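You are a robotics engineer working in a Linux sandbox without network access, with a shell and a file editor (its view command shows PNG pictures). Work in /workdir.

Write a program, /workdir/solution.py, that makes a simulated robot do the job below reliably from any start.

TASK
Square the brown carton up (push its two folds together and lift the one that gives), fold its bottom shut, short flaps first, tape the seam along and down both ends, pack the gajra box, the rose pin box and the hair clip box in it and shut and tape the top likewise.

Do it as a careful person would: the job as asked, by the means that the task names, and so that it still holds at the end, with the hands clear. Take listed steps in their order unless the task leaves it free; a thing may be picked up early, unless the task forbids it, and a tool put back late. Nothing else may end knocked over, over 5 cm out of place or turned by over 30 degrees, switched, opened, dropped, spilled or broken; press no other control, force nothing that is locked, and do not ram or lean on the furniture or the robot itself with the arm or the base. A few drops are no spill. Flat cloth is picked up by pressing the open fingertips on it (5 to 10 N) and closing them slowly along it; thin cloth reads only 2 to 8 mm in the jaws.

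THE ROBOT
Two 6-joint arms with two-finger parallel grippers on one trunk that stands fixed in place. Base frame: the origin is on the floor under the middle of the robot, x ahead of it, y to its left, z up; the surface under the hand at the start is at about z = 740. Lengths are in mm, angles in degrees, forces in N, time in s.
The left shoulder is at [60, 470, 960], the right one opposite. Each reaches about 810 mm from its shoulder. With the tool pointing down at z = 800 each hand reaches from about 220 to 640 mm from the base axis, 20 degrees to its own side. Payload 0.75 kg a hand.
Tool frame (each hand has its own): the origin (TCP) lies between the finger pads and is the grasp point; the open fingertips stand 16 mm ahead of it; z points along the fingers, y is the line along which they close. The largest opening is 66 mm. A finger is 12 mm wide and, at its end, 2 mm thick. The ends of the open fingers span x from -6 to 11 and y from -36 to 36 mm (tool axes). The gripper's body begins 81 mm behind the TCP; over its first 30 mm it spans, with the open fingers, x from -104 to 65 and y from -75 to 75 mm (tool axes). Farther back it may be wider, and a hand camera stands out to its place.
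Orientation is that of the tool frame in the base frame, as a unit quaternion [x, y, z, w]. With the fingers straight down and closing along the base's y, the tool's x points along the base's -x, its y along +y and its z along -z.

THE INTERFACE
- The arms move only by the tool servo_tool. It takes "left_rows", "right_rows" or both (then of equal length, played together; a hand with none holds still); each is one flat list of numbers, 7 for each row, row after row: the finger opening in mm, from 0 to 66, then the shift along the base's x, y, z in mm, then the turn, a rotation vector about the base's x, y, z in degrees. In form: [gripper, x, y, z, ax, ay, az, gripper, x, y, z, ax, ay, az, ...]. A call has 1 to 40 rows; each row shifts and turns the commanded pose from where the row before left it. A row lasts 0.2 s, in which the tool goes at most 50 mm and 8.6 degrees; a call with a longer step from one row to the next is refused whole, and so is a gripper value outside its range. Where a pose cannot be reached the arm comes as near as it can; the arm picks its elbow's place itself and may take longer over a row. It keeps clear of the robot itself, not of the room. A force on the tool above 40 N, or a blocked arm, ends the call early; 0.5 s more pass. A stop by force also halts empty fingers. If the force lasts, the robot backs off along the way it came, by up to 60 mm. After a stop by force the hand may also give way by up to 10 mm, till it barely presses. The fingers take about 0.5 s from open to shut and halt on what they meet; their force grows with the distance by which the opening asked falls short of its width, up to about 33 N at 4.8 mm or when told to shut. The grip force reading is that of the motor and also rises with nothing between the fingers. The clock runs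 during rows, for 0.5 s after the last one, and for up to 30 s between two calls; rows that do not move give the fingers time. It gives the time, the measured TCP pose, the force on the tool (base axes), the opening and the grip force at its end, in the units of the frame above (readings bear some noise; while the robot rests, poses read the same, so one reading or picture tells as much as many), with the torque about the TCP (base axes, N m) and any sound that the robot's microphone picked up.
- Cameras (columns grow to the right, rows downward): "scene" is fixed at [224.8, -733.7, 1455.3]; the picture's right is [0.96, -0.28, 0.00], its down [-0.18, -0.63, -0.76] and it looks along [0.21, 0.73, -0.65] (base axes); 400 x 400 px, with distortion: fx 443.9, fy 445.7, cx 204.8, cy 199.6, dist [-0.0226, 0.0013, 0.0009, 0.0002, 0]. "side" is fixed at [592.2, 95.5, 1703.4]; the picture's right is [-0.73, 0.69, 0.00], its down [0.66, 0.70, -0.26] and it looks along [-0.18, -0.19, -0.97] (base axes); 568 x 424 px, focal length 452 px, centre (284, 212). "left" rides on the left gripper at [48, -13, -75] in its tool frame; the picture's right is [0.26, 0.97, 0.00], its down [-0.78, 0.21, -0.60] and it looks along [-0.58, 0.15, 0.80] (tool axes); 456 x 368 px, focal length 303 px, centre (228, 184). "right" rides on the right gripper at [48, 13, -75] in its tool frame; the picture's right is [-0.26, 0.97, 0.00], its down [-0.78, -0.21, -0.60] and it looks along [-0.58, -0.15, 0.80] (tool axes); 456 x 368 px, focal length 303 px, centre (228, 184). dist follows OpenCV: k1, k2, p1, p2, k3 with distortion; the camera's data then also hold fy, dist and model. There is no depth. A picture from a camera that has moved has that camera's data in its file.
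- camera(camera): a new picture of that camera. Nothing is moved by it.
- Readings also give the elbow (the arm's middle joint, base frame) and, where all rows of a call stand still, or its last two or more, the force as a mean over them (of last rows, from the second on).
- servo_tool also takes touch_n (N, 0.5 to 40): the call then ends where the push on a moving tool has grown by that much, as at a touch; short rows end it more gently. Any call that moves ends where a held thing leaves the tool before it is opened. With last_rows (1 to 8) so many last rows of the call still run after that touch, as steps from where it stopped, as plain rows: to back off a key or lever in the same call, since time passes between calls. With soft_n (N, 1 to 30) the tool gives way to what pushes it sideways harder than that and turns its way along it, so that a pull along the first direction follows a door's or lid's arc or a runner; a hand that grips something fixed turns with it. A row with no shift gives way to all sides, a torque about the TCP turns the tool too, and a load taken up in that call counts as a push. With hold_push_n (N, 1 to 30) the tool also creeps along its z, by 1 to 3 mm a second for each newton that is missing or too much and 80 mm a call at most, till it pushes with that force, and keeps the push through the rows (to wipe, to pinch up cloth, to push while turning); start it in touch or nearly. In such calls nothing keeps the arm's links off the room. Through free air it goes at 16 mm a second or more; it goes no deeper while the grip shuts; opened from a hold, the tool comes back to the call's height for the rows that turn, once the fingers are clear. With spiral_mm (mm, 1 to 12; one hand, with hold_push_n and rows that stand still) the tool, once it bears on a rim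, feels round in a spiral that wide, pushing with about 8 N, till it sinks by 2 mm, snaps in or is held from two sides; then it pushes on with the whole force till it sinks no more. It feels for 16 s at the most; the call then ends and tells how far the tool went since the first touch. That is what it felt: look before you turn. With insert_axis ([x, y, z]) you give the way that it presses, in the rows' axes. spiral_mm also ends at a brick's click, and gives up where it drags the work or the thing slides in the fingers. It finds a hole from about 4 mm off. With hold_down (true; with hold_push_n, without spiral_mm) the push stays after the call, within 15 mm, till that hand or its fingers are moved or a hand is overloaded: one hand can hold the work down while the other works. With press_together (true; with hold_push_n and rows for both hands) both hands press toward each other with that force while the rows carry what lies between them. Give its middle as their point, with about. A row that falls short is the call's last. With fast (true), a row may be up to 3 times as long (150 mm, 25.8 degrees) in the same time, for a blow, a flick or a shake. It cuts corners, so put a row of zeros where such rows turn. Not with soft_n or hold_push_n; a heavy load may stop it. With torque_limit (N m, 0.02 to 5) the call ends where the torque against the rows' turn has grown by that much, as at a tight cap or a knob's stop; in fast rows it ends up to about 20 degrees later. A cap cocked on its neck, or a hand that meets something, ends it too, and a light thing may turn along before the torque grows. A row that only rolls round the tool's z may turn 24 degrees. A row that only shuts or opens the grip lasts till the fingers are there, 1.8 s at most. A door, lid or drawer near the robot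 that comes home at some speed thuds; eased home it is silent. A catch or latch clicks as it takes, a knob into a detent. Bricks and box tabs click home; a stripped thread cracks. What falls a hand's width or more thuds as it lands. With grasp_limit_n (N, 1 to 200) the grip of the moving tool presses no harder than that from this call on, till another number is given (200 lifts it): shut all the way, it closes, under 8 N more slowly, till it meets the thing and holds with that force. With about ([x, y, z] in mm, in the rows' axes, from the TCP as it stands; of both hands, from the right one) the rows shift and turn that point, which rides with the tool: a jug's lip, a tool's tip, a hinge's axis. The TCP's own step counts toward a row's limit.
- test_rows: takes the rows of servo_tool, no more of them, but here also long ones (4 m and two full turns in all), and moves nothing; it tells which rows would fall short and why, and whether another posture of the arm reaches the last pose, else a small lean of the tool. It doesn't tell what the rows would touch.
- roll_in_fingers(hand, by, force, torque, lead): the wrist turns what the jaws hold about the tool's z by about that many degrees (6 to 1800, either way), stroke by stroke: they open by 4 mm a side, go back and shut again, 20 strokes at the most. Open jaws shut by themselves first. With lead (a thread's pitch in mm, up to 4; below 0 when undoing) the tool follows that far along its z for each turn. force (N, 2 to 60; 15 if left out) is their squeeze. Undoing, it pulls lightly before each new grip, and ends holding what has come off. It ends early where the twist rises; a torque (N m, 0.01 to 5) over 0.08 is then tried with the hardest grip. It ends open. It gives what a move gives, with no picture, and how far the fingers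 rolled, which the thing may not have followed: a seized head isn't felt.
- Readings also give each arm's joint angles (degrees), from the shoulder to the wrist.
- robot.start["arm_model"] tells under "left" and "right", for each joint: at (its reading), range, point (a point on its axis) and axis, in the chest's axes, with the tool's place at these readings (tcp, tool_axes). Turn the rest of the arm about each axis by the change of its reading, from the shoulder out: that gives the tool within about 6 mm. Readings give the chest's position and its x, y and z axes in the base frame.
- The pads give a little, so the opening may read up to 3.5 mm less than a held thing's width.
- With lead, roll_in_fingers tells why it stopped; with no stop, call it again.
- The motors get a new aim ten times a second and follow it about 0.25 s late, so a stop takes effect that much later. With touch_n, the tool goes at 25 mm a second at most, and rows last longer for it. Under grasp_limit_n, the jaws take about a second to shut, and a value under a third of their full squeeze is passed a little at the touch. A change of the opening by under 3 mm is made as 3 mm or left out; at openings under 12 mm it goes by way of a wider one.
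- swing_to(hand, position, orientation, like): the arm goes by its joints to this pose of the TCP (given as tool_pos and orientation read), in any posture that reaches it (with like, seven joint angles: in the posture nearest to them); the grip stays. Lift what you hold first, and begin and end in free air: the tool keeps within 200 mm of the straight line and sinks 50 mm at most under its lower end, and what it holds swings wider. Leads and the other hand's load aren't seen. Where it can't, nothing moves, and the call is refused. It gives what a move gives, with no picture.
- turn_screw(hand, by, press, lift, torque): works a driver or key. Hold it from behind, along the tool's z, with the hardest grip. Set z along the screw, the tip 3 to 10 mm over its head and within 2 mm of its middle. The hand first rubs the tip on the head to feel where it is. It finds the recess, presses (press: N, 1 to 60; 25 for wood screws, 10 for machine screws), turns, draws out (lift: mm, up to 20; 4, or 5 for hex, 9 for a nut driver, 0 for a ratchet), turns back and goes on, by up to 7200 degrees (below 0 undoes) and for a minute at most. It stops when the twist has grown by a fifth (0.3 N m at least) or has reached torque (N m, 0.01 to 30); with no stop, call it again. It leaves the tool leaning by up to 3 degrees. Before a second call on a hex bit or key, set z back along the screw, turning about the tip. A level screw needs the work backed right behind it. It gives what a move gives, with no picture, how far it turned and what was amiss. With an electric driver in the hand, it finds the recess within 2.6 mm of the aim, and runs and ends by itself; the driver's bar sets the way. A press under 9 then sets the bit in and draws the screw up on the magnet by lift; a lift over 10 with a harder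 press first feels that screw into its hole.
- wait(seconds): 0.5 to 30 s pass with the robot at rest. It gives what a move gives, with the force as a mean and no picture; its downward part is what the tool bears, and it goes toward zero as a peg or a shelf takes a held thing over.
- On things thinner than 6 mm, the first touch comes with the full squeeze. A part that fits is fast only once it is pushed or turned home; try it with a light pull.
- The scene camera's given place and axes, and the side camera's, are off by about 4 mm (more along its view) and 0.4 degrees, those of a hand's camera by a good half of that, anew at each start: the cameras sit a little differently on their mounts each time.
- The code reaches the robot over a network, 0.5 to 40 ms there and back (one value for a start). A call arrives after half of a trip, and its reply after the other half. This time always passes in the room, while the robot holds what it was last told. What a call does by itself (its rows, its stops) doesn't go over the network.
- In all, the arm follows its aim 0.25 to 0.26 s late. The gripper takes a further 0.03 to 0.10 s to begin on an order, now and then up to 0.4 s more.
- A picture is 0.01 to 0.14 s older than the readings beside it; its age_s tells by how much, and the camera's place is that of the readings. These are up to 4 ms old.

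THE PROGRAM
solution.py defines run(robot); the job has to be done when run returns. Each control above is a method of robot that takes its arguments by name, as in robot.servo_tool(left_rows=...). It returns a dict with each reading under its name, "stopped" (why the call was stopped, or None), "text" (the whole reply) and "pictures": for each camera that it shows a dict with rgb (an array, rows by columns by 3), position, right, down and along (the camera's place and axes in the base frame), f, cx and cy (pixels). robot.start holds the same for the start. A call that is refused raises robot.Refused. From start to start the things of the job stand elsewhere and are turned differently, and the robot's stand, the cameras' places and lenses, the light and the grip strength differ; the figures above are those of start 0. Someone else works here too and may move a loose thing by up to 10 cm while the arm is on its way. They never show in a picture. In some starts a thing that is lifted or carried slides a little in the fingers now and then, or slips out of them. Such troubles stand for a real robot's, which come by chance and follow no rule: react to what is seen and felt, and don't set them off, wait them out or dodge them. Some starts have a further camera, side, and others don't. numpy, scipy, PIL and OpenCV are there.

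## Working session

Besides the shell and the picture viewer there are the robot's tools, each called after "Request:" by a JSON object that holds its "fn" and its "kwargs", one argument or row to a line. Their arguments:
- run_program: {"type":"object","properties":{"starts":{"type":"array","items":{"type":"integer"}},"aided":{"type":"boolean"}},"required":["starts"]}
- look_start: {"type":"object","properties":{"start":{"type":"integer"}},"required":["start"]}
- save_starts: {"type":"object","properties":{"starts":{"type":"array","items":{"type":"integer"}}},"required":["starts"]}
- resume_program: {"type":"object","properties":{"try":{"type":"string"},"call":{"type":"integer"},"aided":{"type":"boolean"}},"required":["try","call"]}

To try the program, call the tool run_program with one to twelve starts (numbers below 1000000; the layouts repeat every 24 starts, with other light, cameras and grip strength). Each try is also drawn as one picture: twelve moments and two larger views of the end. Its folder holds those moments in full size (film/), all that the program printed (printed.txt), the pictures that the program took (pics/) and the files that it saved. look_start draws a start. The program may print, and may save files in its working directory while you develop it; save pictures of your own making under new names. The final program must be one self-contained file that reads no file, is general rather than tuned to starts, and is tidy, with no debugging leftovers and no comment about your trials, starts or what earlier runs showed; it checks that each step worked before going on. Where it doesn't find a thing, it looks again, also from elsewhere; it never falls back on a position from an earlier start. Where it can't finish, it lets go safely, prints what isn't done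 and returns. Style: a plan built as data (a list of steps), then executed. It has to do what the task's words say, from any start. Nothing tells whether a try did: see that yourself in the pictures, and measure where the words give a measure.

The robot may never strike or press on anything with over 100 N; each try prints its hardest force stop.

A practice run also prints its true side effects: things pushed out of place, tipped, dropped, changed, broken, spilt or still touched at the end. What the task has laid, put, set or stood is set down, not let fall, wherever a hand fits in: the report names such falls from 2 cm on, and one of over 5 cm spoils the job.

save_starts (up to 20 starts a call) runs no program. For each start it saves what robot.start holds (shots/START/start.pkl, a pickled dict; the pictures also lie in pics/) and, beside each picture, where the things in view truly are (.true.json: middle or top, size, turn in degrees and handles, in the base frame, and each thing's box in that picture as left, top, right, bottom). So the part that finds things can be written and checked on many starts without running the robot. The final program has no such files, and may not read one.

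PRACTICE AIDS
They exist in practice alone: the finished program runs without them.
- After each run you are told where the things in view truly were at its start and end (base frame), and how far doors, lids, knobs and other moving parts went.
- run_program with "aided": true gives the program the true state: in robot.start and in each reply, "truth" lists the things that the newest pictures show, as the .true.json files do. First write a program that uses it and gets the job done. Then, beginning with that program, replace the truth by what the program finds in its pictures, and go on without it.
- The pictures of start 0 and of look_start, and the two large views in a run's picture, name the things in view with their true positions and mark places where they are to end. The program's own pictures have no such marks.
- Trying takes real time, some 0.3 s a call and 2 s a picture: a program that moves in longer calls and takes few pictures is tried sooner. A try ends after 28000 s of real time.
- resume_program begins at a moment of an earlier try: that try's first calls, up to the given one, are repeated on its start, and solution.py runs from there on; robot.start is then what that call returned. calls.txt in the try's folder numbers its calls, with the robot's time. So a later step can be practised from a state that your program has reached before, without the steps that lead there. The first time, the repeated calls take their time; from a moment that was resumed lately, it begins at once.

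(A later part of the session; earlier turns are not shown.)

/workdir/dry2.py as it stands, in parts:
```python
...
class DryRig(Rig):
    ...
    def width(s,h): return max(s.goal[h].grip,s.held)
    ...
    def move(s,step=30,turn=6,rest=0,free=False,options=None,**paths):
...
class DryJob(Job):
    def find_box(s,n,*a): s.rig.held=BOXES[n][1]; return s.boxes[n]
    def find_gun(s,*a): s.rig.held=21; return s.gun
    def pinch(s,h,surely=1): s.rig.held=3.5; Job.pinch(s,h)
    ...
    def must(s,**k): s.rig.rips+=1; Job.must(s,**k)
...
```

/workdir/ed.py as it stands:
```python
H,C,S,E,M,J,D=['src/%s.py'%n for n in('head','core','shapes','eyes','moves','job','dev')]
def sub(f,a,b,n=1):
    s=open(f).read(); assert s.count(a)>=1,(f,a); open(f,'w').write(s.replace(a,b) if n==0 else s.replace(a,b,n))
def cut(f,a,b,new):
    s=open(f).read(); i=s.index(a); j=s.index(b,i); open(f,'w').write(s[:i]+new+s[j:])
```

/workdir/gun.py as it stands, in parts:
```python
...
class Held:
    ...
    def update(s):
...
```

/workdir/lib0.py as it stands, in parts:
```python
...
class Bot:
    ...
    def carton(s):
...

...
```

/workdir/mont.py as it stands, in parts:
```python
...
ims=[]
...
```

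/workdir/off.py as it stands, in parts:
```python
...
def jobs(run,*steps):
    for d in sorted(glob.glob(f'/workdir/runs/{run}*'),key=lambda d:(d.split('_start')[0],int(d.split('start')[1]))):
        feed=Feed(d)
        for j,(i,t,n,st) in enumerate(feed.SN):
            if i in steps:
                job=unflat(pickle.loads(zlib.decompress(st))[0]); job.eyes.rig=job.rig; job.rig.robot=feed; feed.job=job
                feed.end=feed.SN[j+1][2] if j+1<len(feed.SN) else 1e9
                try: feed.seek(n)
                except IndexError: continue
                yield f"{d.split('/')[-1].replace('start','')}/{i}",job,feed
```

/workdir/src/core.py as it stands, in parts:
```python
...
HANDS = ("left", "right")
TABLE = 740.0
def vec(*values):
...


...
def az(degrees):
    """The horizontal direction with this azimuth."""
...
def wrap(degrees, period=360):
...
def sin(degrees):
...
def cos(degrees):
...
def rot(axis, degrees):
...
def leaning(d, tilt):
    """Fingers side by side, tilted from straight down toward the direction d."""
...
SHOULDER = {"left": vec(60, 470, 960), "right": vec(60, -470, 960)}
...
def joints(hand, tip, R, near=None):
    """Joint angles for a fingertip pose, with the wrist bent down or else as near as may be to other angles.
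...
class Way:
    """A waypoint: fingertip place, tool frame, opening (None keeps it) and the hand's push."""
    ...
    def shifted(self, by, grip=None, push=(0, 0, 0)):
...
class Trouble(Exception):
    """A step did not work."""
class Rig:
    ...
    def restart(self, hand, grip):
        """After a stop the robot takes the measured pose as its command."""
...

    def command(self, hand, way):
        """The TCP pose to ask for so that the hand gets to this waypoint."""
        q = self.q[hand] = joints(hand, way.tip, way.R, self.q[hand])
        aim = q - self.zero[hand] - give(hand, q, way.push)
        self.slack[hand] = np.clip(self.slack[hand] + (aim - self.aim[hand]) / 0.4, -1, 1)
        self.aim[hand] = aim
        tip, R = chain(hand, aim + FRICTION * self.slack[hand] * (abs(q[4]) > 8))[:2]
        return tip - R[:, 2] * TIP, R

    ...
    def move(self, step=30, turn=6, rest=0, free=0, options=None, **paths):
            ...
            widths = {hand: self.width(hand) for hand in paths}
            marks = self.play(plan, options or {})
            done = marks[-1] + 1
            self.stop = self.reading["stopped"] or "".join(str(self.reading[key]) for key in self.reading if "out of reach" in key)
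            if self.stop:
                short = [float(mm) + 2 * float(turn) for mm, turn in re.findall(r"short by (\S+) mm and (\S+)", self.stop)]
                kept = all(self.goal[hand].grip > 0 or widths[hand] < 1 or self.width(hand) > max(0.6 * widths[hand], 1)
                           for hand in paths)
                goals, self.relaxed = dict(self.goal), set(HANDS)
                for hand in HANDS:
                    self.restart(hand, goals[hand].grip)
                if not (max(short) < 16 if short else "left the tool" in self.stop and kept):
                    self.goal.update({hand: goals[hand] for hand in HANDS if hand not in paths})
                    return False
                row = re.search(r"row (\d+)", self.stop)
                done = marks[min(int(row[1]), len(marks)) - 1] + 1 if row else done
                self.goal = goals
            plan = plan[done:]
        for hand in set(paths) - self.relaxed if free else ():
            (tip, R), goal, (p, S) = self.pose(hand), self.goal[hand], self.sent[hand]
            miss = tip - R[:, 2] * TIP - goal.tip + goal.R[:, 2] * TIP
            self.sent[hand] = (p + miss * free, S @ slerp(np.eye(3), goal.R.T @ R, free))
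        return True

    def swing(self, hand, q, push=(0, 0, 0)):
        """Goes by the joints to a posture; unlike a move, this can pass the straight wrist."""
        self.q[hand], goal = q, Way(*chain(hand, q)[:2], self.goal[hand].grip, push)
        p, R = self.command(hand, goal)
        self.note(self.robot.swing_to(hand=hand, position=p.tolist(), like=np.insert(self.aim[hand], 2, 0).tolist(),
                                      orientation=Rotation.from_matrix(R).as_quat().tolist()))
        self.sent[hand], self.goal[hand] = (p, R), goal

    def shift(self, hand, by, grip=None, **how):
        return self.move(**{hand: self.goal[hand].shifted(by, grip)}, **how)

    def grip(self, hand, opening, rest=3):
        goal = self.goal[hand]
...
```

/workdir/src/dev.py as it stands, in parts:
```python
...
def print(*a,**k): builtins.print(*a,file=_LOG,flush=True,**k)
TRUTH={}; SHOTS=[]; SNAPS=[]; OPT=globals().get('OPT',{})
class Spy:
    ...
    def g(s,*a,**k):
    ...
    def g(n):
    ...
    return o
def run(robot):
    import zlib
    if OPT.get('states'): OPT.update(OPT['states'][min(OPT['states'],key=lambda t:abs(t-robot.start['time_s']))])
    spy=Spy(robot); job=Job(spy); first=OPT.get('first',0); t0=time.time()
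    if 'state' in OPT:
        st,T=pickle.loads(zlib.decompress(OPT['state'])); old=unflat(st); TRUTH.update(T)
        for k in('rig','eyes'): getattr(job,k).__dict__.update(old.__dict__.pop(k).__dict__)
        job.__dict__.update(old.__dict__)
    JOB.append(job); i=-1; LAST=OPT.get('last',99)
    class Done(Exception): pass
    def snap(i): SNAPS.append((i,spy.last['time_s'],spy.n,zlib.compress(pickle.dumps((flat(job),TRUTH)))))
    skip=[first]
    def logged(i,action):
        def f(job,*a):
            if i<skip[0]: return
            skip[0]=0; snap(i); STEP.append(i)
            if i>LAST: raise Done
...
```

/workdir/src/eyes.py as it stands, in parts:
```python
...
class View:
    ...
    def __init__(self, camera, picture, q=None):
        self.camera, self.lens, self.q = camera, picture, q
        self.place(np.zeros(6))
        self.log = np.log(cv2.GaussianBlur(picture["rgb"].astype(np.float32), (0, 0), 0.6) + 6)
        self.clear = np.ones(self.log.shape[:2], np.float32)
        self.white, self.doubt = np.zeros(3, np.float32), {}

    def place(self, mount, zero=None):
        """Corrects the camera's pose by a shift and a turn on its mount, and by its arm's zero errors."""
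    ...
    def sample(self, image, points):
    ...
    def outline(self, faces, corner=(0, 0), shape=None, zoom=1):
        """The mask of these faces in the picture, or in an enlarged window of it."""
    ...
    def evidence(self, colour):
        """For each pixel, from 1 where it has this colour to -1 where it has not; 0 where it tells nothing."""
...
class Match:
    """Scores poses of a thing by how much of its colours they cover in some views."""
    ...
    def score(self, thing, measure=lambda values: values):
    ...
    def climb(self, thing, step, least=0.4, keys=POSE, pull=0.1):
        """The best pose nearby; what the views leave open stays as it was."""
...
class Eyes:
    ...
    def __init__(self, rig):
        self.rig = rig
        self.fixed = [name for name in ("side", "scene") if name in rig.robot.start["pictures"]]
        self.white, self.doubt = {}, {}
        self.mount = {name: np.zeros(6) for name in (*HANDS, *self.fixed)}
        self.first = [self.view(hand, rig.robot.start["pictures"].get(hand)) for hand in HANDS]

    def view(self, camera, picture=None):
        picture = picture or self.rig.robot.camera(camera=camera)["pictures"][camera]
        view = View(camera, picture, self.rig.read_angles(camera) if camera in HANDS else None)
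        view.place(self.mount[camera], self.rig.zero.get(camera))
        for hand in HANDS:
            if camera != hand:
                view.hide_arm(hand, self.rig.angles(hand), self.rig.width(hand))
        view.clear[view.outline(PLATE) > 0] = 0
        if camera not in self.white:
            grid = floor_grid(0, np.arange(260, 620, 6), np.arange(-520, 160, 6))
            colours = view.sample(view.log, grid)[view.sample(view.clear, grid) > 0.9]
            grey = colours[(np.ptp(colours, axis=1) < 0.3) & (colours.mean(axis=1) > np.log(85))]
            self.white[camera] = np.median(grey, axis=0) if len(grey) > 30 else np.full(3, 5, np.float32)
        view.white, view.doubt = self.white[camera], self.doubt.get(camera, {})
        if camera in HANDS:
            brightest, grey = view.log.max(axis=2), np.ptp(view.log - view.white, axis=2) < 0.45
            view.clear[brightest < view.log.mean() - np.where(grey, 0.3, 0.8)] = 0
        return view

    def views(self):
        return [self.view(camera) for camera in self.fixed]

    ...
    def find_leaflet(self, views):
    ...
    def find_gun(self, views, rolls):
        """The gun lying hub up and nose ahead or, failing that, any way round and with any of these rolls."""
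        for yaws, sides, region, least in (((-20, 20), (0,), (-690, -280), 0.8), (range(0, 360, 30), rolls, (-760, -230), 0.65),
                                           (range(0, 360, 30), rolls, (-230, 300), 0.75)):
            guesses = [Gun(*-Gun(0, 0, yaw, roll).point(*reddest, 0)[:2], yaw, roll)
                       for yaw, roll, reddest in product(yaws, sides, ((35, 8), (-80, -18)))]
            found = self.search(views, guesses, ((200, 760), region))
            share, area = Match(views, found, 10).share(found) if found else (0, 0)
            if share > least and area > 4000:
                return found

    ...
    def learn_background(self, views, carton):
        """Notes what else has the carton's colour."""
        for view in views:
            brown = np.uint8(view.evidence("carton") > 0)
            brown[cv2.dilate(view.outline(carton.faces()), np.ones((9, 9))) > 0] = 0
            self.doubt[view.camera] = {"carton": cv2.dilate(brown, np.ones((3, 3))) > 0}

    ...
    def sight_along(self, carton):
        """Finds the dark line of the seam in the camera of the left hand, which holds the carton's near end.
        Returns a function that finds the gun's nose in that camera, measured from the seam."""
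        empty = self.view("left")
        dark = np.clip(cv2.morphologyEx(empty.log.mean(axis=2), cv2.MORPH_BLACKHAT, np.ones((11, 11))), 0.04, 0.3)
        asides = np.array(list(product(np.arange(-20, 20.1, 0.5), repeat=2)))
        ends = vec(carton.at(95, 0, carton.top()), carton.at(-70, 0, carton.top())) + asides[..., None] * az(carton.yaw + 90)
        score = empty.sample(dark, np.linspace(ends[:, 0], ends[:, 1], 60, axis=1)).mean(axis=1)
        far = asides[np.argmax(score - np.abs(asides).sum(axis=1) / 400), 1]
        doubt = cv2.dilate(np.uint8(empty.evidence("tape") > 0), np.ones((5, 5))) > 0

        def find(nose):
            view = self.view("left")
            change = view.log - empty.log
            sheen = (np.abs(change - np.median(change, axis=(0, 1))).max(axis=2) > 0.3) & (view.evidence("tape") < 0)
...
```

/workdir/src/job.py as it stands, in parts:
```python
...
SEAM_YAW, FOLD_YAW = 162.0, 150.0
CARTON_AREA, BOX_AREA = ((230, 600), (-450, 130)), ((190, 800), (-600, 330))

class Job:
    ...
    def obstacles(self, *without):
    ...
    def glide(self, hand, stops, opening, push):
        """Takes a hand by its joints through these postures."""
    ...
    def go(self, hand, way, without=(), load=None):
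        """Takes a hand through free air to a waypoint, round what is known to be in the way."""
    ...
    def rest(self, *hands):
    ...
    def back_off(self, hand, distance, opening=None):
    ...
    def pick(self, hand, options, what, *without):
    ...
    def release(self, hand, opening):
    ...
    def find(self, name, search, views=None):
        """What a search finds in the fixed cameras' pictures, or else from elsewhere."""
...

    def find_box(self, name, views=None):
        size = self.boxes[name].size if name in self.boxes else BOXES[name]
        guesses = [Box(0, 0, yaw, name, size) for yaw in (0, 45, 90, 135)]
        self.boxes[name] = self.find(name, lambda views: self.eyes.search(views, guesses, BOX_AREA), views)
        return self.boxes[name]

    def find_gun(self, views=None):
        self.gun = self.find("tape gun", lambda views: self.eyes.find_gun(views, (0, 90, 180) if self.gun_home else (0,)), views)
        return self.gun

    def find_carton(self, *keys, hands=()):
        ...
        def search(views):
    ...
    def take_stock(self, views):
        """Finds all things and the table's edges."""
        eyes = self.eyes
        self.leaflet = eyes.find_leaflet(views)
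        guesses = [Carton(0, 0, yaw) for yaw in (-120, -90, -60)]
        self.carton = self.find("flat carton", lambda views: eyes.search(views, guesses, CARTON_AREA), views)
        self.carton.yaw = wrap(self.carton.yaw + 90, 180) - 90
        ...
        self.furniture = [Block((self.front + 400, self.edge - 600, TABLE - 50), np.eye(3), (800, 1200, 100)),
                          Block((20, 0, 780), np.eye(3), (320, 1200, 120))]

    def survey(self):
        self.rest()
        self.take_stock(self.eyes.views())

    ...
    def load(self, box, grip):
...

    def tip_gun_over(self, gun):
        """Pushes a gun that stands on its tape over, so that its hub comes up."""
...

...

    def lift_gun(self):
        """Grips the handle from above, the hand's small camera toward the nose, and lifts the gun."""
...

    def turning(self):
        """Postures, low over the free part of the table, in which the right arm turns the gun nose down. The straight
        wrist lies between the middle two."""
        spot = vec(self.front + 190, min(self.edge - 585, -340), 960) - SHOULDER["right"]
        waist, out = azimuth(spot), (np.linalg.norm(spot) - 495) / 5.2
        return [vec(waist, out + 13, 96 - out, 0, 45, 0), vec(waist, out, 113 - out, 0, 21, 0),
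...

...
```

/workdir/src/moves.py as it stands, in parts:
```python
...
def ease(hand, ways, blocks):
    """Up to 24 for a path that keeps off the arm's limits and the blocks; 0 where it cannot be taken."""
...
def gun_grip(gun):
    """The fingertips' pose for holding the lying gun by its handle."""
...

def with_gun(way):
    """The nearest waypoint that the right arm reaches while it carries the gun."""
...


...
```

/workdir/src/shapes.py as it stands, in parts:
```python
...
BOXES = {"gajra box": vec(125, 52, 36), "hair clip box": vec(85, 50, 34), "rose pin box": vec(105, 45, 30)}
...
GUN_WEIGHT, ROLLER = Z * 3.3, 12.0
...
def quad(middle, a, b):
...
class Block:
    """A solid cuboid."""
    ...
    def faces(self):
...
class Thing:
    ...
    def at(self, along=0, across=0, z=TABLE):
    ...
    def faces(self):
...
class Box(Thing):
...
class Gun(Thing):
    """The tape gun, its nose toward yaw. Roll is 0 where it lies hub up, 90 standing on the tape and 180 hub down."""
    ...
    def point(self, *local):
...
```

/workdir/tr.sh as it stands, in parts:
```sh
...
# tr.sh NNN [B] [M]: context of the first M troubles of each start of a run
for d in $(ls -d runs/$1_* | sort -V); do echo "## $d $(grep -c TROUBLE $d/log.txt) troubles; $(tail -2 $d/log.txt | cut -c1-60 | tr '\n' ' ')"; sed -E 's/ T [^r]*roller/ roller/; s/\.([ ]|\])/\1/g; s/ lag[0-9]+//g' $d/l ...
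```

View /workdir/m.png

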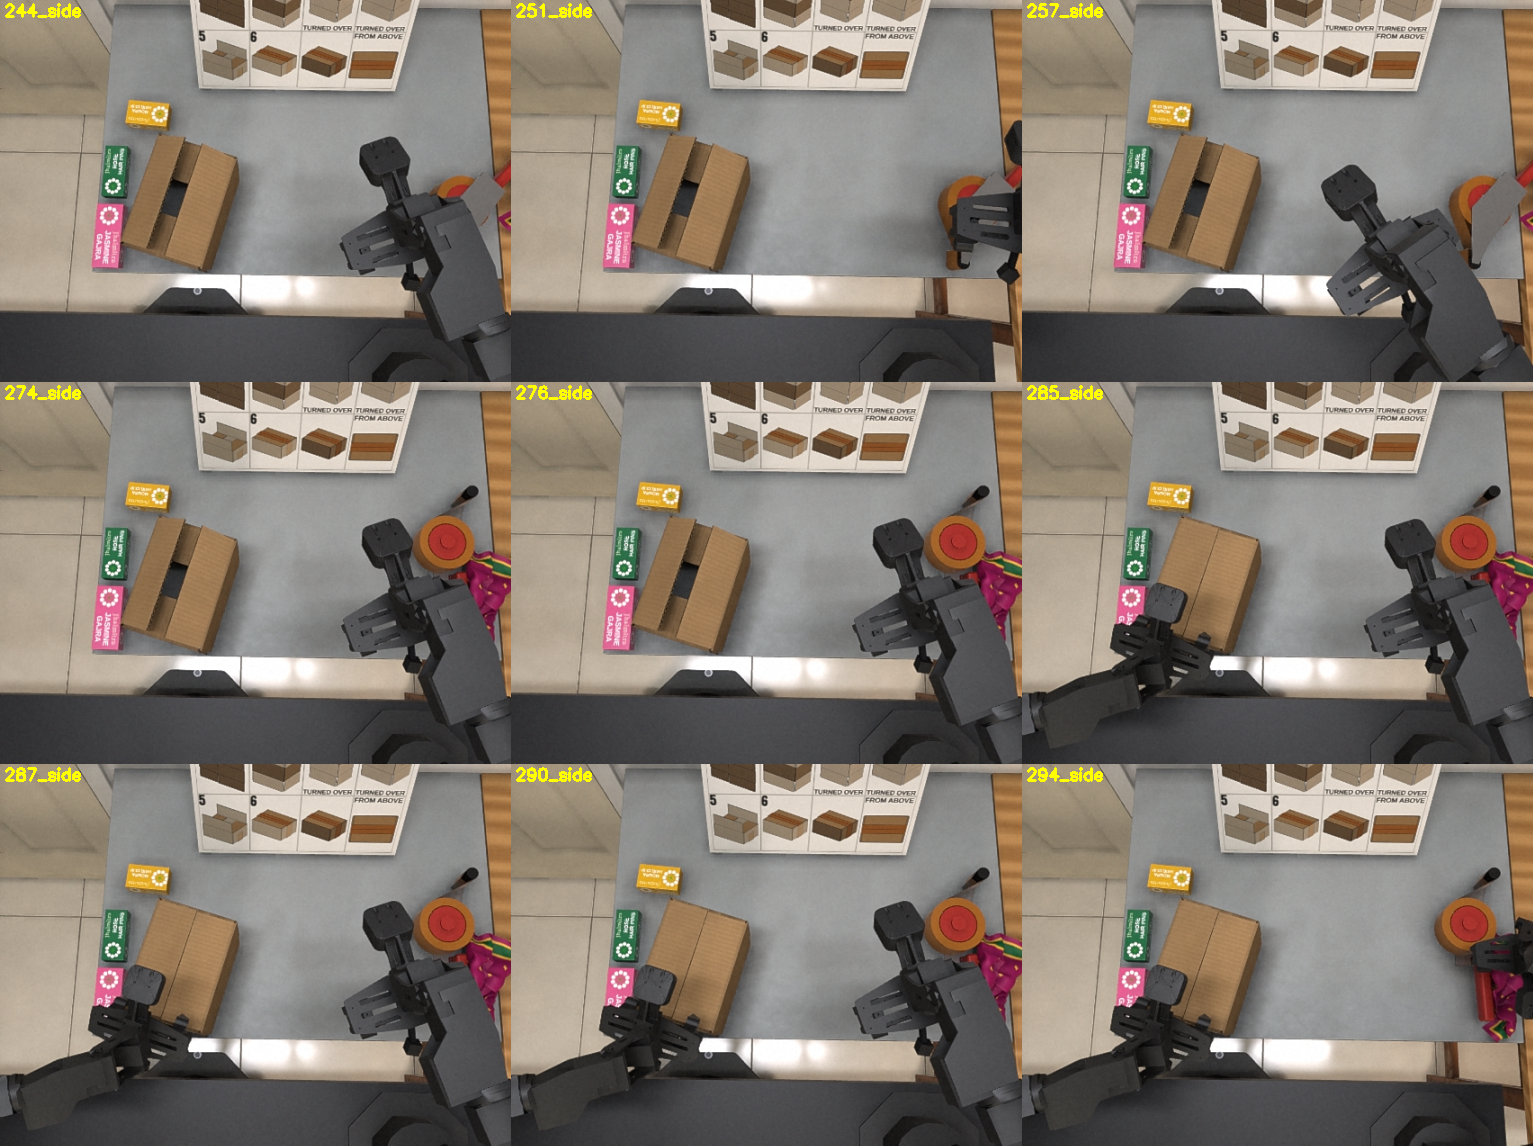

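```bash
cd /workdir && sed -E 's/ T [^r]*roller.*//; s/\.([ ]|\])/\1/g; s/ lag[0-9]+//g; s/ F\[[^]]*\]//g' runs/112_start27/log.txt | cut -c1-150 | awk '/1381\|559/{p=1} p' | head -24; python3 mont.py m.png 4 0.8 $(ls runs/112_start27/pics/*_s*.png | awk -F/ '{split($4,a,"_"); if(a[1]>606 && a[1]<636) print}' | head -8)
```

```text
   [1381|559] L[318 -16 838] e[-3 -2 -4] g66 R[395 -310 1140] e[ 1 -3 -12] g0
Trying to shut and tape the top: the gun has slipped out.
   margin right [ 341 -361 1127] [  5 -21 147 -42 -66  28] -> [-15 -28 158 -57 -81  36] -8
   margin right [ 341 -361 1157] [-15 -28 158 -57 -81  36] -> [-15 -34 154 -58 -76  44] -8
== 27 fetch_gun  [1407|573]
  gun red t 512,-578,121 err 7,-11,0
  gun red t 704,-501,114 err 2,-6,-4
== 28 shut_long_flaps  [1566|607]
  carton 405,-43,172 sh90 f90,90,90,90 err 2,-5,-1 T 403,-38,173 sh91 f87,52,88,45
== 29 tack_seam  [1594|620] L[324 -33 835] e[-3 -1 -7] g66
   margin right [ 709 -495  743] [-2 69 18  0 93 58] -> [-2 76 18  0 87 58] -26
   SHORT right row 6 (row 6: joint 2 at its end (1 is at the shoulder); short by 8.0 mm and 0.0 degrees)
   SHORT right row 1 (row 1: joint 2 at its end (1 is at the shoulder); short by 20.0 mm and 1.0 degrees)
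!! TROUBLE ['tack_seam:1795', 'take_gun:1675', 'lift_gun:1657', 'must:987']
   [1611|629] L[325 -33 836] e[-3 -1 -6] g66 R[671 -492 794] e[0 0 0] g55
Trying to shut and tape the top: row 1 (row 1: joint 2 at its end (1 is at the shoulder).
   margin right [ 671 -492  794] [-2 67 26 -0 84 58] -> [-2 67 26 -0 84 58] -2
   STOPPED stopped in row 3 (left hand): the force on the tool passed its limit at 44 N (the readings are from after the 
   margin right [ 669 -489  878] [-2 67 25  0 84 58] -> [-2 63 18  0 95 58] -6
   margin right [ 669 -489  908] [-2 63 18  0 95 58] -> [-2 60 18  0 98 58] -9
== 27 fetch_gun  [1630|639]
== 28 shut_long_flaps  [1679|654] T 402,-36,174 sh91 f87,52,88,45
  carton 403,-42,173 sh90 f90,90,90,90 err 1,-6,-1 T 402,-36,174 sh91 f87,52,88,45
== 29 tack_seam  [1708|667] L[323 -32 836] e[-3 1 -6] g66 T 400,-40,173 sh91 f90,90,90,90
```

View /workdir/m.png

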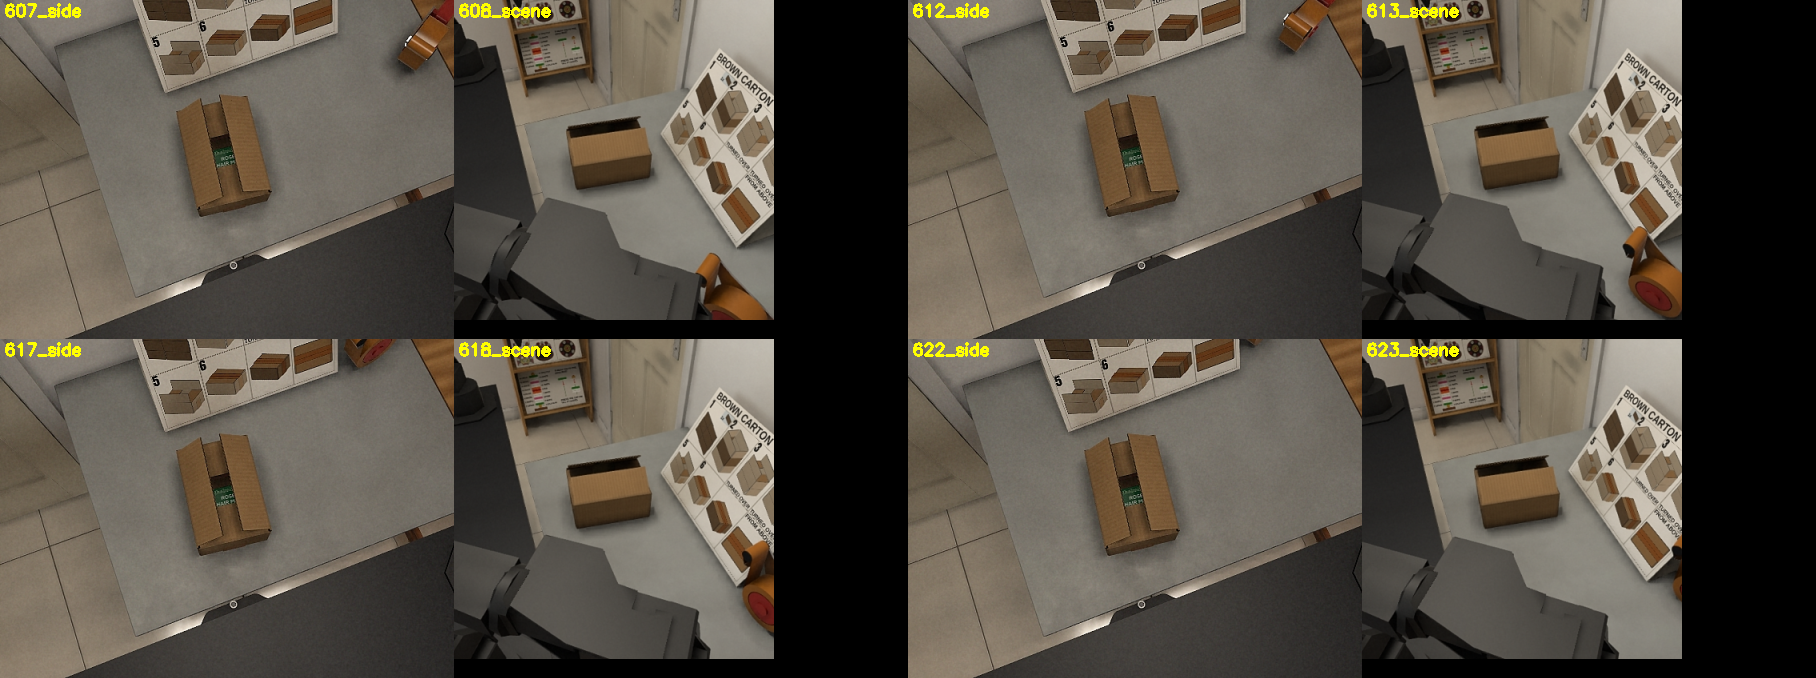

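```bash
cd /workdir && cat > e53.py <<'EOF'
from ed import *
cut(J,'    def tip_gun_over(self, gun):','    def lift_gun(self):','''    def free_spot(self):
        """The middle of the table's bare part."""
        return vec(self.front + 175, min(self.edge - 525, -305), TABLE)

    def handle_gun(self, gun, options):
        """Grips the fallen gun and moves it, by the easiest of (cost, grip, first part, second part) options."""
        def approach(way):
            return way.shifted(-way.R[:, 2] * 70, 60)

        way, first, second = self.pick("right", [(cost, [approach(way), way, *first], (way, first, second))
                                                 for cost, way, first, second in options], "the fallen gun", gun)
        self.go("right", approach(way))
        self.must(right=way, step=6, rest=1)
        self.rig.move(right=way.shifted(0, 0), rest=7, options={"grasp_limit_n": 20})
        if self.rig.width("right") > 14:
            self.must(right=first, step=12, turn=4)
            self.glide("right", [joints("right", second[0].tip, second[0].R)], 0, GUN_WEIGHT)
            self.must(right=second, step=10, turn=4, rest=2)
        self.release("right", 60)
        self.back_off("right", 80)
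        self.rest("right")

    def hoists(self, gun):
        """Ways to lift the gun by its handle's end, so that it hangs in the fingers, and to lay it in its place."""
        def raised(gun, angle, up, *grip):
            pad = gun.at(141 - 266 * cos(angle), -18 * cos(gun.roll), TABLE + 29 + up + 266 * sin(angle))
            return handle_grip(pad, gun.yaw, *grip)

        for cost, roll, tilt, side in HANDLE_GRIPS:
            lift = [with_gun(raised(gun, angle, up, roll, tilt * share, side * share))
                    for angle, share, up in ((25, 1, 0), (55, 0.7, 0), (85, 0.4, 0), (85, 0.4, 45))]
            lay = [with_gun(raised(self.gun_home, angle, up, roll + gun.roll, angle / 2.5))
                   for angle, up in ((80, 50), (75, 0), (50, 0), (25, 0), (0, 4))]
            yield cost + 3 * (roll != gun.roll), raised(gun, 0, 0, roll, tilt, side), lift, lay

    def drags(self, gun):
        """Ways to drag the gun to the bare part of the table, and to tip it over there if it stands on its tape."""
        shift = self.free_spot() - Y * 40 - gun.at(-20)
        for along, (cost, roll, tilt, side) in product((-90, -55, -120), HANDLE_GRIPS):
            pad = gun.point(along, -18, 0)
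            way = handle_grip(pad, gun.yaw, roll, tilt, side)
            last = handle_grip(pad + shift + Z * 4, gun.yaw, roll, tilt, side + 55 * (gun.roll == 90))
            path = [with_gun(step) for step in (way.shifted(Z * 12), way.shifted(shift + Z * 12), last)]
            yield cost + max(self.edge - 750 - pad[1], 0) / 3, way, path, path[-1:]

    def fetch_gun(self):
        """Sets the gun right where a fall has left it with the wrong side up, out of easy reach or at the table's end."""
        for attempt in range(5 if self.gun_home else 0):
            gun = self.find_gun()
            way = gun_grip(gun)
            handy = gun.at(-125)[1] > self.edge - 775 and ease("right", [way, way.shifted(Z * 40)], self.obstacles(gun)[1:])
            if handy and not gun.roll:
                return
            self.handle_gun(gun, self.hoists(gun) if handy and gun.roll == 180 else self.drags(gun))

''')
sub(J,'''        spot = vec(self.front + 190, min(self.edge - 585, -340), 960) - SHOULDER["right"]
''','''        spot = (self.free_spot() - SHOULDER["right"])[:2]
''')
sub(J,'"""Postures, low over the free part of the table,','"""Postures, low over the bare part of the table,')
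sub(M,'''def with_gun(way):''','''def handle_grip(pad, yaw, roll, tilt, side=0):
    """The fingertips' pose that puts the pads at a place on the fallen gun's handle."""
    R = rot(az(yaw), side) @ leaning(az(yaw), tilt) @ rot(Z, roll)
    return Way(pad + R[:, 2] * 20, R)


def with_gun(way):''')
sub(J,'''CARTON_AREA, BOX_AREA =''','''HANDLE_GRIPS = [(abs(tilt) / 12 + abs(side) / 4, roll, tilt, side)
                for roll, tilt, side in product((0, 180), (0, 25, -25, 45, -45), (0, 15, -15, 30, -30))]
CARTON_AREA, BOX_AREA =''')
sub(C,'''        self.sent[hand], self.goal[hand] = (p, R), goal

    def shift''','''        self.sent[hand], self.goal[hand] = (p, R), goal
        if self.reading["stopped"]:
            self.halt(hand)
            raise Trouble(self.reading["stopped"].split(";")[0])

    def shift''')
sub(C,'''    def command(self, hand, way):''','''    def halt(self, *moved):
        """After a stop these hands stay where they are. Others are sent to their goals again with the next move."""
        goals, self.relaxed = dict(self.goal), set(HANDS)
        for hand in HANDS:
            self.restart(hand, goals[hand].grip)
        self.goal.update({hand: goals[hand] for hand in HANDS if hand not in moved})

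    def command(self, hand, way):''')
cut(C,'''                goals, self.relaxed = dict(self.goal), set(HANDS)
                for hand in HANDS:
                    self.restart''','''            plan = plan[done:]''','''                if not (max(short) < 16 if short else "left the tool" in self.stop and kept):
                    self.halt(*paths)
                    return False
                self.halt()
                row = re.search(r"row (\\d+)", self.stop)
                done = marks[min(int(row[1]), len(marks)) - 1] + 1 if row else done
''')
EOF
python3 e53.py; cat > t29.py <<'EOF'
exec(open('off.py').read())
for k,(tag,job,feed) in enumerate(jobs('112_start29',10)):
    if k<2: continue
    v=job.eyes.views(); g=TRUTH['red tape gun']; print(tag,g['centre'],g['yaw'],g['tilt'])
    f=job.eyes.find_gun(v,(0,90,180)); print(f,Match(v,f,10).share(f),Match(v,f,10).score(f))
    t=Gun(*g['centre'][:2],g['yaw'],90); t=Match(v,t,40).climb(t,8); print(t,Match(v,t,10).share(t),Match(v,t,10).score(t))
EOF
python3 t29.py
```

```text
112_29/10 [474.0, -592.0, 769.0] 2.0 0
Gun(x=np.float64(471.3745971258879), y=np.float64(-590.0468359498889), yaw=np.float64(3.0), roll=0) (0.9123792860085241, 26663.618805481514) 21991.872929387864
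Gun(x=np.float64(467.0), y=np.float64(-596.0), yaw=np.float64(14.0), roll=90) (0.5422348696577519, 21757.784573510864) 1837.958860746669
112_29/10 [480.0, -543.0, 789.0] 113.0 90
Gun(x=np.float64(559.3317722427347), y=np.float64(-718.4471442919072), yaw=np.float64(-74.0), roll=0) (0.8117328020758603, 13080.197526116137) 8155.676718647992
Gun(x=np.float64(477.0), y=np.float64(-539.0), yaw=np.float64(113.0), roll=90) (0.8933582082228335, 24482.6673598335) 19261.703046775954
112_29/10 [304.0, -618.0, 827.0] -177.0 90
Gun(x=np.float64(483.3317722427347), y=np.float64(-732.4471442919072), yaw=np.float64(-34.0), roll=0) (0.9014995350851885, 4197.678386318463) 3371.534840158185
Gun(x=np.float64(293.5), y=np.float64(-600.0), yaw=np.float64(-150.0), roll=90) (0.904403289832136, 7991.302622306924) 6464.226947589856
```

```bash
cd /workdir && cat > e54.py <<'EOF'
from ed import *
sub(E,'''        self.white, self.doubt = {}, {}
        self.mount''','''        self.white, self.brown, self.decoys = {}, {}, np.zeros((0, 4, 3))
        self.mount''')
sub(E,'''        view.white, view.doubt = self.white[camera], self.doubt.get(camera, {})
''','''        view.white = self.white[camera]
        self.distrust(view)
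''')
sub(E,'''    def views(self):
''','''    def distrust(self, view):
        """Marks where a view shows other things in the colours that are looked for."""
        view.doubt = dict.fromkeys((*BOXES, "tape"), view.outline(self.decoys) > 0)
        view.doubt["carton"] = self.brown.get(view.camera, np.False_)

    def set_decoys(self, views, *faces):
        self.decoys = np.concatenate(faces)
        for view in views:
            self.distrust(view)

    def views(self):
''')
sub(E,'''            self.doubt[view.camera] = {"carton": cv2.dilate(brown, np.ones((3, 3))) > 0}''','''            self.brown[view.camera] = cv2.dilate(brown, np.ones((3, 3))) > 0''')
sub(E,'''        empty = self.view("left")
''','''        empty = self.view("left")
        empty.doubt = {}
''')
sub(E,'''            if share > least and area > 4000:
                return found''','''            if share > least and area > 4000 and min(abs(wrap(found.yaw - yaw)) for yaw in yaws) < 20:
                return found''')
sub(J,'''        self.leaflet = eyes.find_leaflet(views)
''','''        self.leaflet = eyes.find_leaflet(views)
        eyes.set_decoys(views, self.leaflet.faces())
''')
sub(J,'''                          Block((20, 0, 780), np.eye(3), (320, 1200, 120))]
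''','''                          Block((20, 0, 780), np.eye(3), (320, 1200, 120))]
        next_table = [quad(vec(self.front + x, self.edge - y, TABLE), X * 50, Y * 50)
                      for x, y in product(range(50, 600, 100), (860, 960, 1060))]
        eyes.set_decoys(views, self.leaflet.faces(), next_table)
''')
cut(J,'''    def find_box(self, name, views=None):''','''    def find_gun''','''    def find_box(self, name, views=None):
        """Looks for a box near where it was or, at first, left of the carton; failing that, anywhere."""
        last = self.boxes.get(name)
        guesses = [Box(0, 0, yaw, name, last.size if last else BOXES[name]) for yaw in (0, 45, 90, 135)]
        near = last.at()[:2, None] + (-130, 130) if last else (BOX_AREA[0], (self.carton.y + 150, 330))
        self.boxes[name] = self.find(name, lambda views: self.eyes.search(views, guesses, near)
                                     or self.eyes.search(views, guesses, BOX_AREA), views)
        return self.boxes[name]

''')
sub(D,'''        job.__dict__.update(old.__dict__)
''','''        job.__dict__.update(old.__dict__); upgrade(job)
''')
sub(D,'''def run(robot):
    import zlib''','''def upgrade(job):
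    e=job.eyes
    if 'doubt' in e.__dict__:
        e.brown={k:v['carton'] for k,v in e.__dict__.pop('doubt').items()}; e.decoys=np.zeros((0,4,3))
        if job.leaflet: e.set_decoys([],job.leaflet.faces(),[quad(vec(job.front+x,job.edge-y,TABLE),X*50,Y*50) for x,y in product(range(50,600,100),(860,960,1060))])
def run(robot):
    import zlib''')
sub('off.py','job.eyes.rig=job.rig;','job.eyes.rig=job.rig; upgrade(job);')
EOF
python3 e54.py; python3 t29.py; ls t*.py; grep -l "shots" t*.py
```

```text
112_29/10 [474.0, -592.0, 769.0] 2.0 0
Gun(x=np.float64(471.3745971258879), y=np.float64(-590.0468359498889), yaw=np.float64(3.0), roll=0) (0.9123792860085241, 26663.618805481514) 21991.872929387864
Gun(x=np.float64(467.0), y=np.float64(-596.0), yaw=np.float64(14.0), roll=90) (0.5422348696577519, 21757.784573510864) 1837.958860746669
112_29/10 [480.0, -543.0, 789.0] 113.0 90
Gun(x=np.float64(476.5685286057958), y=np.float64(-538.7332472664503), yaw=np.float64(113.0), roll=90) (0.8913745434591922, 24496.47998464389) 19175.380089781407
Gun(x=np.float64(477.0), y=np.float64(-539.0), yaw=np.float64(113.0), roll=90) (0.8933582082228335, 24482.6673598335) 19261.703046775954
112_29/10 [304.0, -618.0, 827.0] -177.0 90
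Gun(x=np.float64(295.23324726645035), y=np.float64(-598.5685286057958), yaw=np.float64(210.0), roll=90) (0.8948453574876776, 8191.978977630615) 6469.919426623175
Gun(x=np.float64(293.5), y=np.float64(-600.0), yaw=np.float64(-150.0), roll=90) (0.904403289832136, 7991.302622306924) 6464.226947589856
t1.py
t10.py
t11.py
t12.py
t13.py
t14.py
t15.py
t16.py
t17.py
t18.py
t19.py
t2.py
t20.py
t21.py
t22.py
t23.py
t24.py
t25.py
t26.py
t27.py
t28.py
t29.py
t3.py
t4.py
t5.py
t6.py
t7.py
t8.py
t9.py
t1.py
t10.py
t12.py
t13.py
t15.py
t16.py
t19.py
t2.py
t20.py
t26.py
t3.py
t4.py
t6.py
t7.py
t9.py
```

```bash
cd /workdir && cat t26.py; echo ----; cat t20.py; echo ---; cat t19.py
```

```text
exec(open('off.py').read())
import time
from multiprocessing import Pool
def one(d):
    st=pickle.load(open(d+'/start.pkl','rb'))
    class R:
        start=st
        def camera(s,camera): return st
    job=Job(R()); views=job.eyes.views(); T={t['name']:t for f in glob.glob(d+'/pics/*.true.json') for t in (lambda j:j if isinstance(j,list) else j['things'])(json.load(open(f)))}
    g=T.get('red tape gun')
    if not g: return None
    t=time.time()
    try: r=job.find_gun(views)
    except Trouble: return d,'none'
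    return d[6:],vec(r.x-g['centre'][0],r.y-g['centre'][1],wrap(r.yaw-g['yaw'])),'%.2f %.0f'%Match(views,r,10).share(r),round(time.time()-t)
if __name__=='__main__':
    rs=[r for r in Pool(4).map(one,sorted(glob.glob('shots/*'))) if r]
    E=np.array([r[1] for r in rs if len(r)>2]); print(len(rs),np.median(E,axis=0).round(1).tolist(),np.median(abs(E),axis=0).round(1).tolist())
    for r in rs:
        if len(r)==2 or abs(r[1]).max()>12 or r[3]>1: print(*r)
----
exec(open('t10.py').read().split("def moved")[0])
import zlib
ims=[]
for d in sys.argv[1:]:
  n=int(d.split('start')[1]); st=pickle.load(open(f'shots/{n}/start.pkl','rb')); job=Job(Bot(st)); rig,eyes=job.rig,job.eyes
  S=pickle.loads(zlib.decompress(pickle.load(open(d+'/data.pkl','rb'))[0][0][3]))[0][2]; rig.zero=S['rig'][2].get('zero',rig.zero); eyes.mount=S['eyes'][2].get('mount',eyes.mount); eyes.white=S['eyes'][2]['white']
  L=[x for x in load(d) if x[0]=='left']; L=[x for x in L if x[1]['left_tool_pos'][0]<330 and x[1]['left_tool_pos'][1]<60]
  V=[]
  for cam,r,p,T in L: rig.reading=r; V.append(eyes.view(cam,p))
  for v in V[-3:-1]:
    dl=v.log-V[0].log; dl-=np.median(dl[:120],axis=(0,1)); 
    ims.append(np.vstack([v.lens['rgb'][200:],*[np.dstack([np.uint8(np.clip(e[200:],0,255))]*3) for e in(127+127*v.evidence('tape'),np.abs(dl).max(axis=2)*300)]]))
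cv2.imwrite('v/a.png',np.hstack(ims)[...,::-1])
---
exec(open('t10.py').read().split("def moved")[0])
import zlib
exec(open('src/dev.py').read().split("def status")[0].split("def cs(c)")[1].split('\n',1)[1])
@dataclass
class Handle(Thing):
    z: float; swing: float; tip: np.ndarray; R: np.ndarray
    name="red"
    def axes(self): return self.R@rot(Y,self.swing)@rot(Z,self.yaw)@DOWN@HALF_TURN
    def at(self,along=0,across=0): return self.tip+self.R@vec(self.x,self.y,self.z-26)+self.axes()@vec(along,across,0)
    def faces(self):
        r=RR
        return np.concatenate([Block(self.at(-46),self.axes(),vec(128,22,40)-2*r*v).faces() for v in 1-np.eye(3)])
RR=float(sys.argv[2]); d=sys.argv[1]; n=int(d.split('start')[1]); st=pickle.load(open(f'shots/{n}/start.pkl','rb')); job=Job(Bot(st)); rig,eyes=job.rig,job.eyes
S=pickle.loads(zlib.decompress(pickle.load(open(d+'/data.pkl','rb'))[0][-1][3]))[0][2]; rig.zero=S['rig'][2]['zero']; eyes.mount=S['eyes'][2]['mount']; eyes.white=S['eyes'][2]['white']
ims=[]
for cam,r,p,TRUTH in load(d):
    if cam!='right' or TRUTH['red tape gun']['tilt']<25: continue
    rig.reading=r; v=eyes.view(cam,p); tip,R=rig.pose('right'); h=Handle(0,0,0,0,0,tip,R); t0=time.time()
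    m=Match([v],h,20); f=m.climb(h,4,0.1,keys=('x','y','yaw','z','swing'),pull=0.02)
    ro,G,G0=truegun(R); 
    print(f'{f.x:.1f} {f.y:.1f} {f.z:.1f} pry {f.yaw:.1f} sw {f.swing:.1f}','true rel',rvec(G.T@G0).round(1),'err',((f.at(184.5,-32.5)-ro)@G).round(1),'err0',((f.at(-46)-(ro-G@vec(230.5,-32.5,0)))@G).round(1),np.round(m.share(f),2),f'{time.time()-t0:.1f}s')
    im=p['rgb'].copy(); c,_=cv2.findContours(v.outline(f.faces()),0,1); cv2.drawContours(im,c,-1,(0,255,0),1); e=v.evidence('red'); ims.append(np.vstack([im,np.dstack([np.uint8(127+127*e)]*3)]))
cv2.imwrite('v/a.png',np.hstack([ims[i] for i in np.linspace(0,len(ims)-1,3).astype(int)])[...,::-1])
```

```bash
cd /workdir && cat > t30.py <<'EOF'
exec(open('off.py').read())
import time
from multiprocessing import Pool
def one(run):
  out=[]
  for tag,job,feed in jobs(run,0,3,18,20,22):
    v=job.eyes.views(); job.look_about=lambda:v
    try:
        if tag.endswith('/0'): job.take_stock(v)
        else: [job.find_box(n,v) for n in list(job.boxes)]
    except Trouble as e: out.append((tag,str(e))); continue
    for n,b in [*job.boxes.items()]+[('red tape gun',job.gun)]*tag.endswith('/0'):
        t=TRUTH.get(n)
        if t: 
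            e=vec(b.x-t['centre'][0],b.y-t['centre'][1],wrap(b.yaw-t['yaw'],180))
            out.append((tag,n,e) if abs(e).max()>(13 if tag.endswith('/0') else 7) else None)
  return out
if __name__=='__main__':
    rs=sum(Pool(2).map(one,[d[5:] for d in glob.glob('runs/11[2-9]*')+glob.glob('runs/10[89]*')]),[]); print(len(rs))
    for r in rs:
        if r: print(*r)
EOF
sed -i "s|glob.glob(f'/workdir/runs/{run}\*')|glob.glob(f'/workdir/runs/{run}'+'*'*('start' not in run))|" off.py; OMP_NUM_THREADS=1 python3 t30.py
```

```text
185
112_28/3 hair clip box [ 117. -412.  -55.]
112_28/3 hair clip box [ 163. -403.  -62.]
112_28/3 hair clip box [ 164. -401.  -64.]
112_28/3 hair clip box [ 165. -402.  -64.]
```

```bash
cd /workdir && grep -E "table|box" runs/112_start28/log.txt | head -8; cat > t31.py <<'EOF'
exec(open('off.py').read())
tag,job,feed=next(jobs('112_start28',3)); v=job.eyes.views(); print(job.leaflet); ims=[]
for w in v:
    im=w.lens['rgb'].copy(); e=w.evidence('hair clip box'); im[e>0]=(0,0,255)
    c,_=cv2.findContours(w.outline(job.eyes.decoys),0,1); cv2.drawContours(im,c,-1,(0,255,0),1); ims.append(im[:400])
cv2.imwrite('m.png',np.hstack(ims)[...,::-1])
EOF
python3 t31.py
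```

```text
  box hair  618,-317,14 err 112,-415,-59
  table 206,219 leaflet 781,-213 carton 442,-208,-88 sh2 T 442,-210,-88 sh2 [0. 0. 0. 0. 0. 0.] [0. 0. 0. 0. 0. 0.]
  box hair  623,-314,198 err 117,-412,-55
  table 214,222 leaflet 789,-212 carton 448,-205,-88 sh2 T 442,-210,-88 sh2 [ 1.  -0.5  0.4 -4.4 -0.3  2. ] [ 0.3 -0.1  0.1  0.9 -2.7  2.1]
== 3 clear_table  [106|40] T 442,-210,-88 sh2
  box hair  623,-314,198 err 117,-412,-55
  box hair  623,-314,198 err 117,-412,-55
  box hair  623,-314,198 err 117,-412,-55
Leaflet(x=np.float64(789.2169800008819), y=np.float64(-212.2276100753333), yaw=8)
```

View /workdir/m.png

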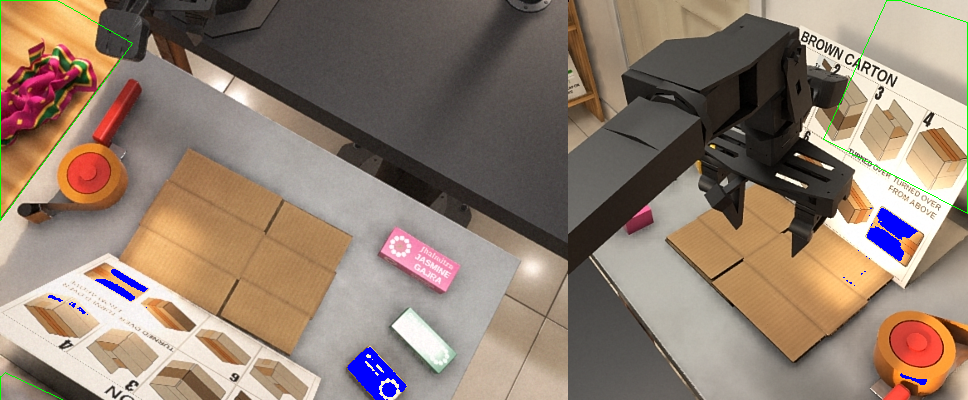

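```bash
cd /workdir && cat > t32.py <<'EOF'
exec(open('off.py').read())
def shot(d):
    st=pickle.load(open(d+'/start.pkl','rb'))
    class R:
        start=st
        def camera(s,camera): return st
    job=Job(R()); views=job.eyes.views(); T={t['name']:t for f in glob.glob(d+'/pics/*.true.json') for t in (lambda j:j if isinstance(j,list) else j['things'])(json.load(open(f)))}
    return job,views,T
if __name__=='__main__' and 't32' in sys.argv[0]:
  S=N=B=0; br=[]
  for d in sorted(glob.glob('shots/*')):
    job,views,T=shot(d); t=T.get('carton leaflet')
    if not t: continue
    yaw=t['yaw']+90; foot=vec(*t['centre'][:2],TABLE)-az(yaw)*95; R=rot(Z,yaw)@rot(Y,36)
    grid=foot+np.arange(360,-30,-1.)[:,None,None]*R[:,2]+np.arange(240,-240,-1.)[None,:,None]*R[:,1]
    for v in views:
        c=v.sample(v.clear,grid); L=v.sample(v.log-v.white,grid); S=S+L*c[...,None]; N=N+c; B=B+v.sample(v.evidence('carton'),grid)
        m=(c>.9)[60:350,50:430]
        if m.sum()>20000: br.append((d[6:],v.camera,np.percentile(L[60:350,50:430][m].min(axis=1),70).round(2),np.median(np.ptp(L[60:350,50:430][m],axis=1)).round(2)))
  print(sorted(b[2] for b in br)[::6],sorted(b[3] for b in br)[::12])
  cv2.imwrite('m.png',np.hstack([np.clip(np.exp(S/N[...,None])*160,0,255),np.dstack([127+127*B/N]*3)])[...,::-1])
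EOF
python3 t32.py | sed 's/np.float32//g'
```

```text
[(0.22), (0.3), (0.32), (0.33), (0.37), (0.4), (0.43), (0.55)] [(0.02), (0.06), (0.09), (0.11)][ WARN:0@12.952] global loadsave.cpp:1063 imwrite_ Unsupported depth image for selected encoder is fallbacked to CV_8U.
```

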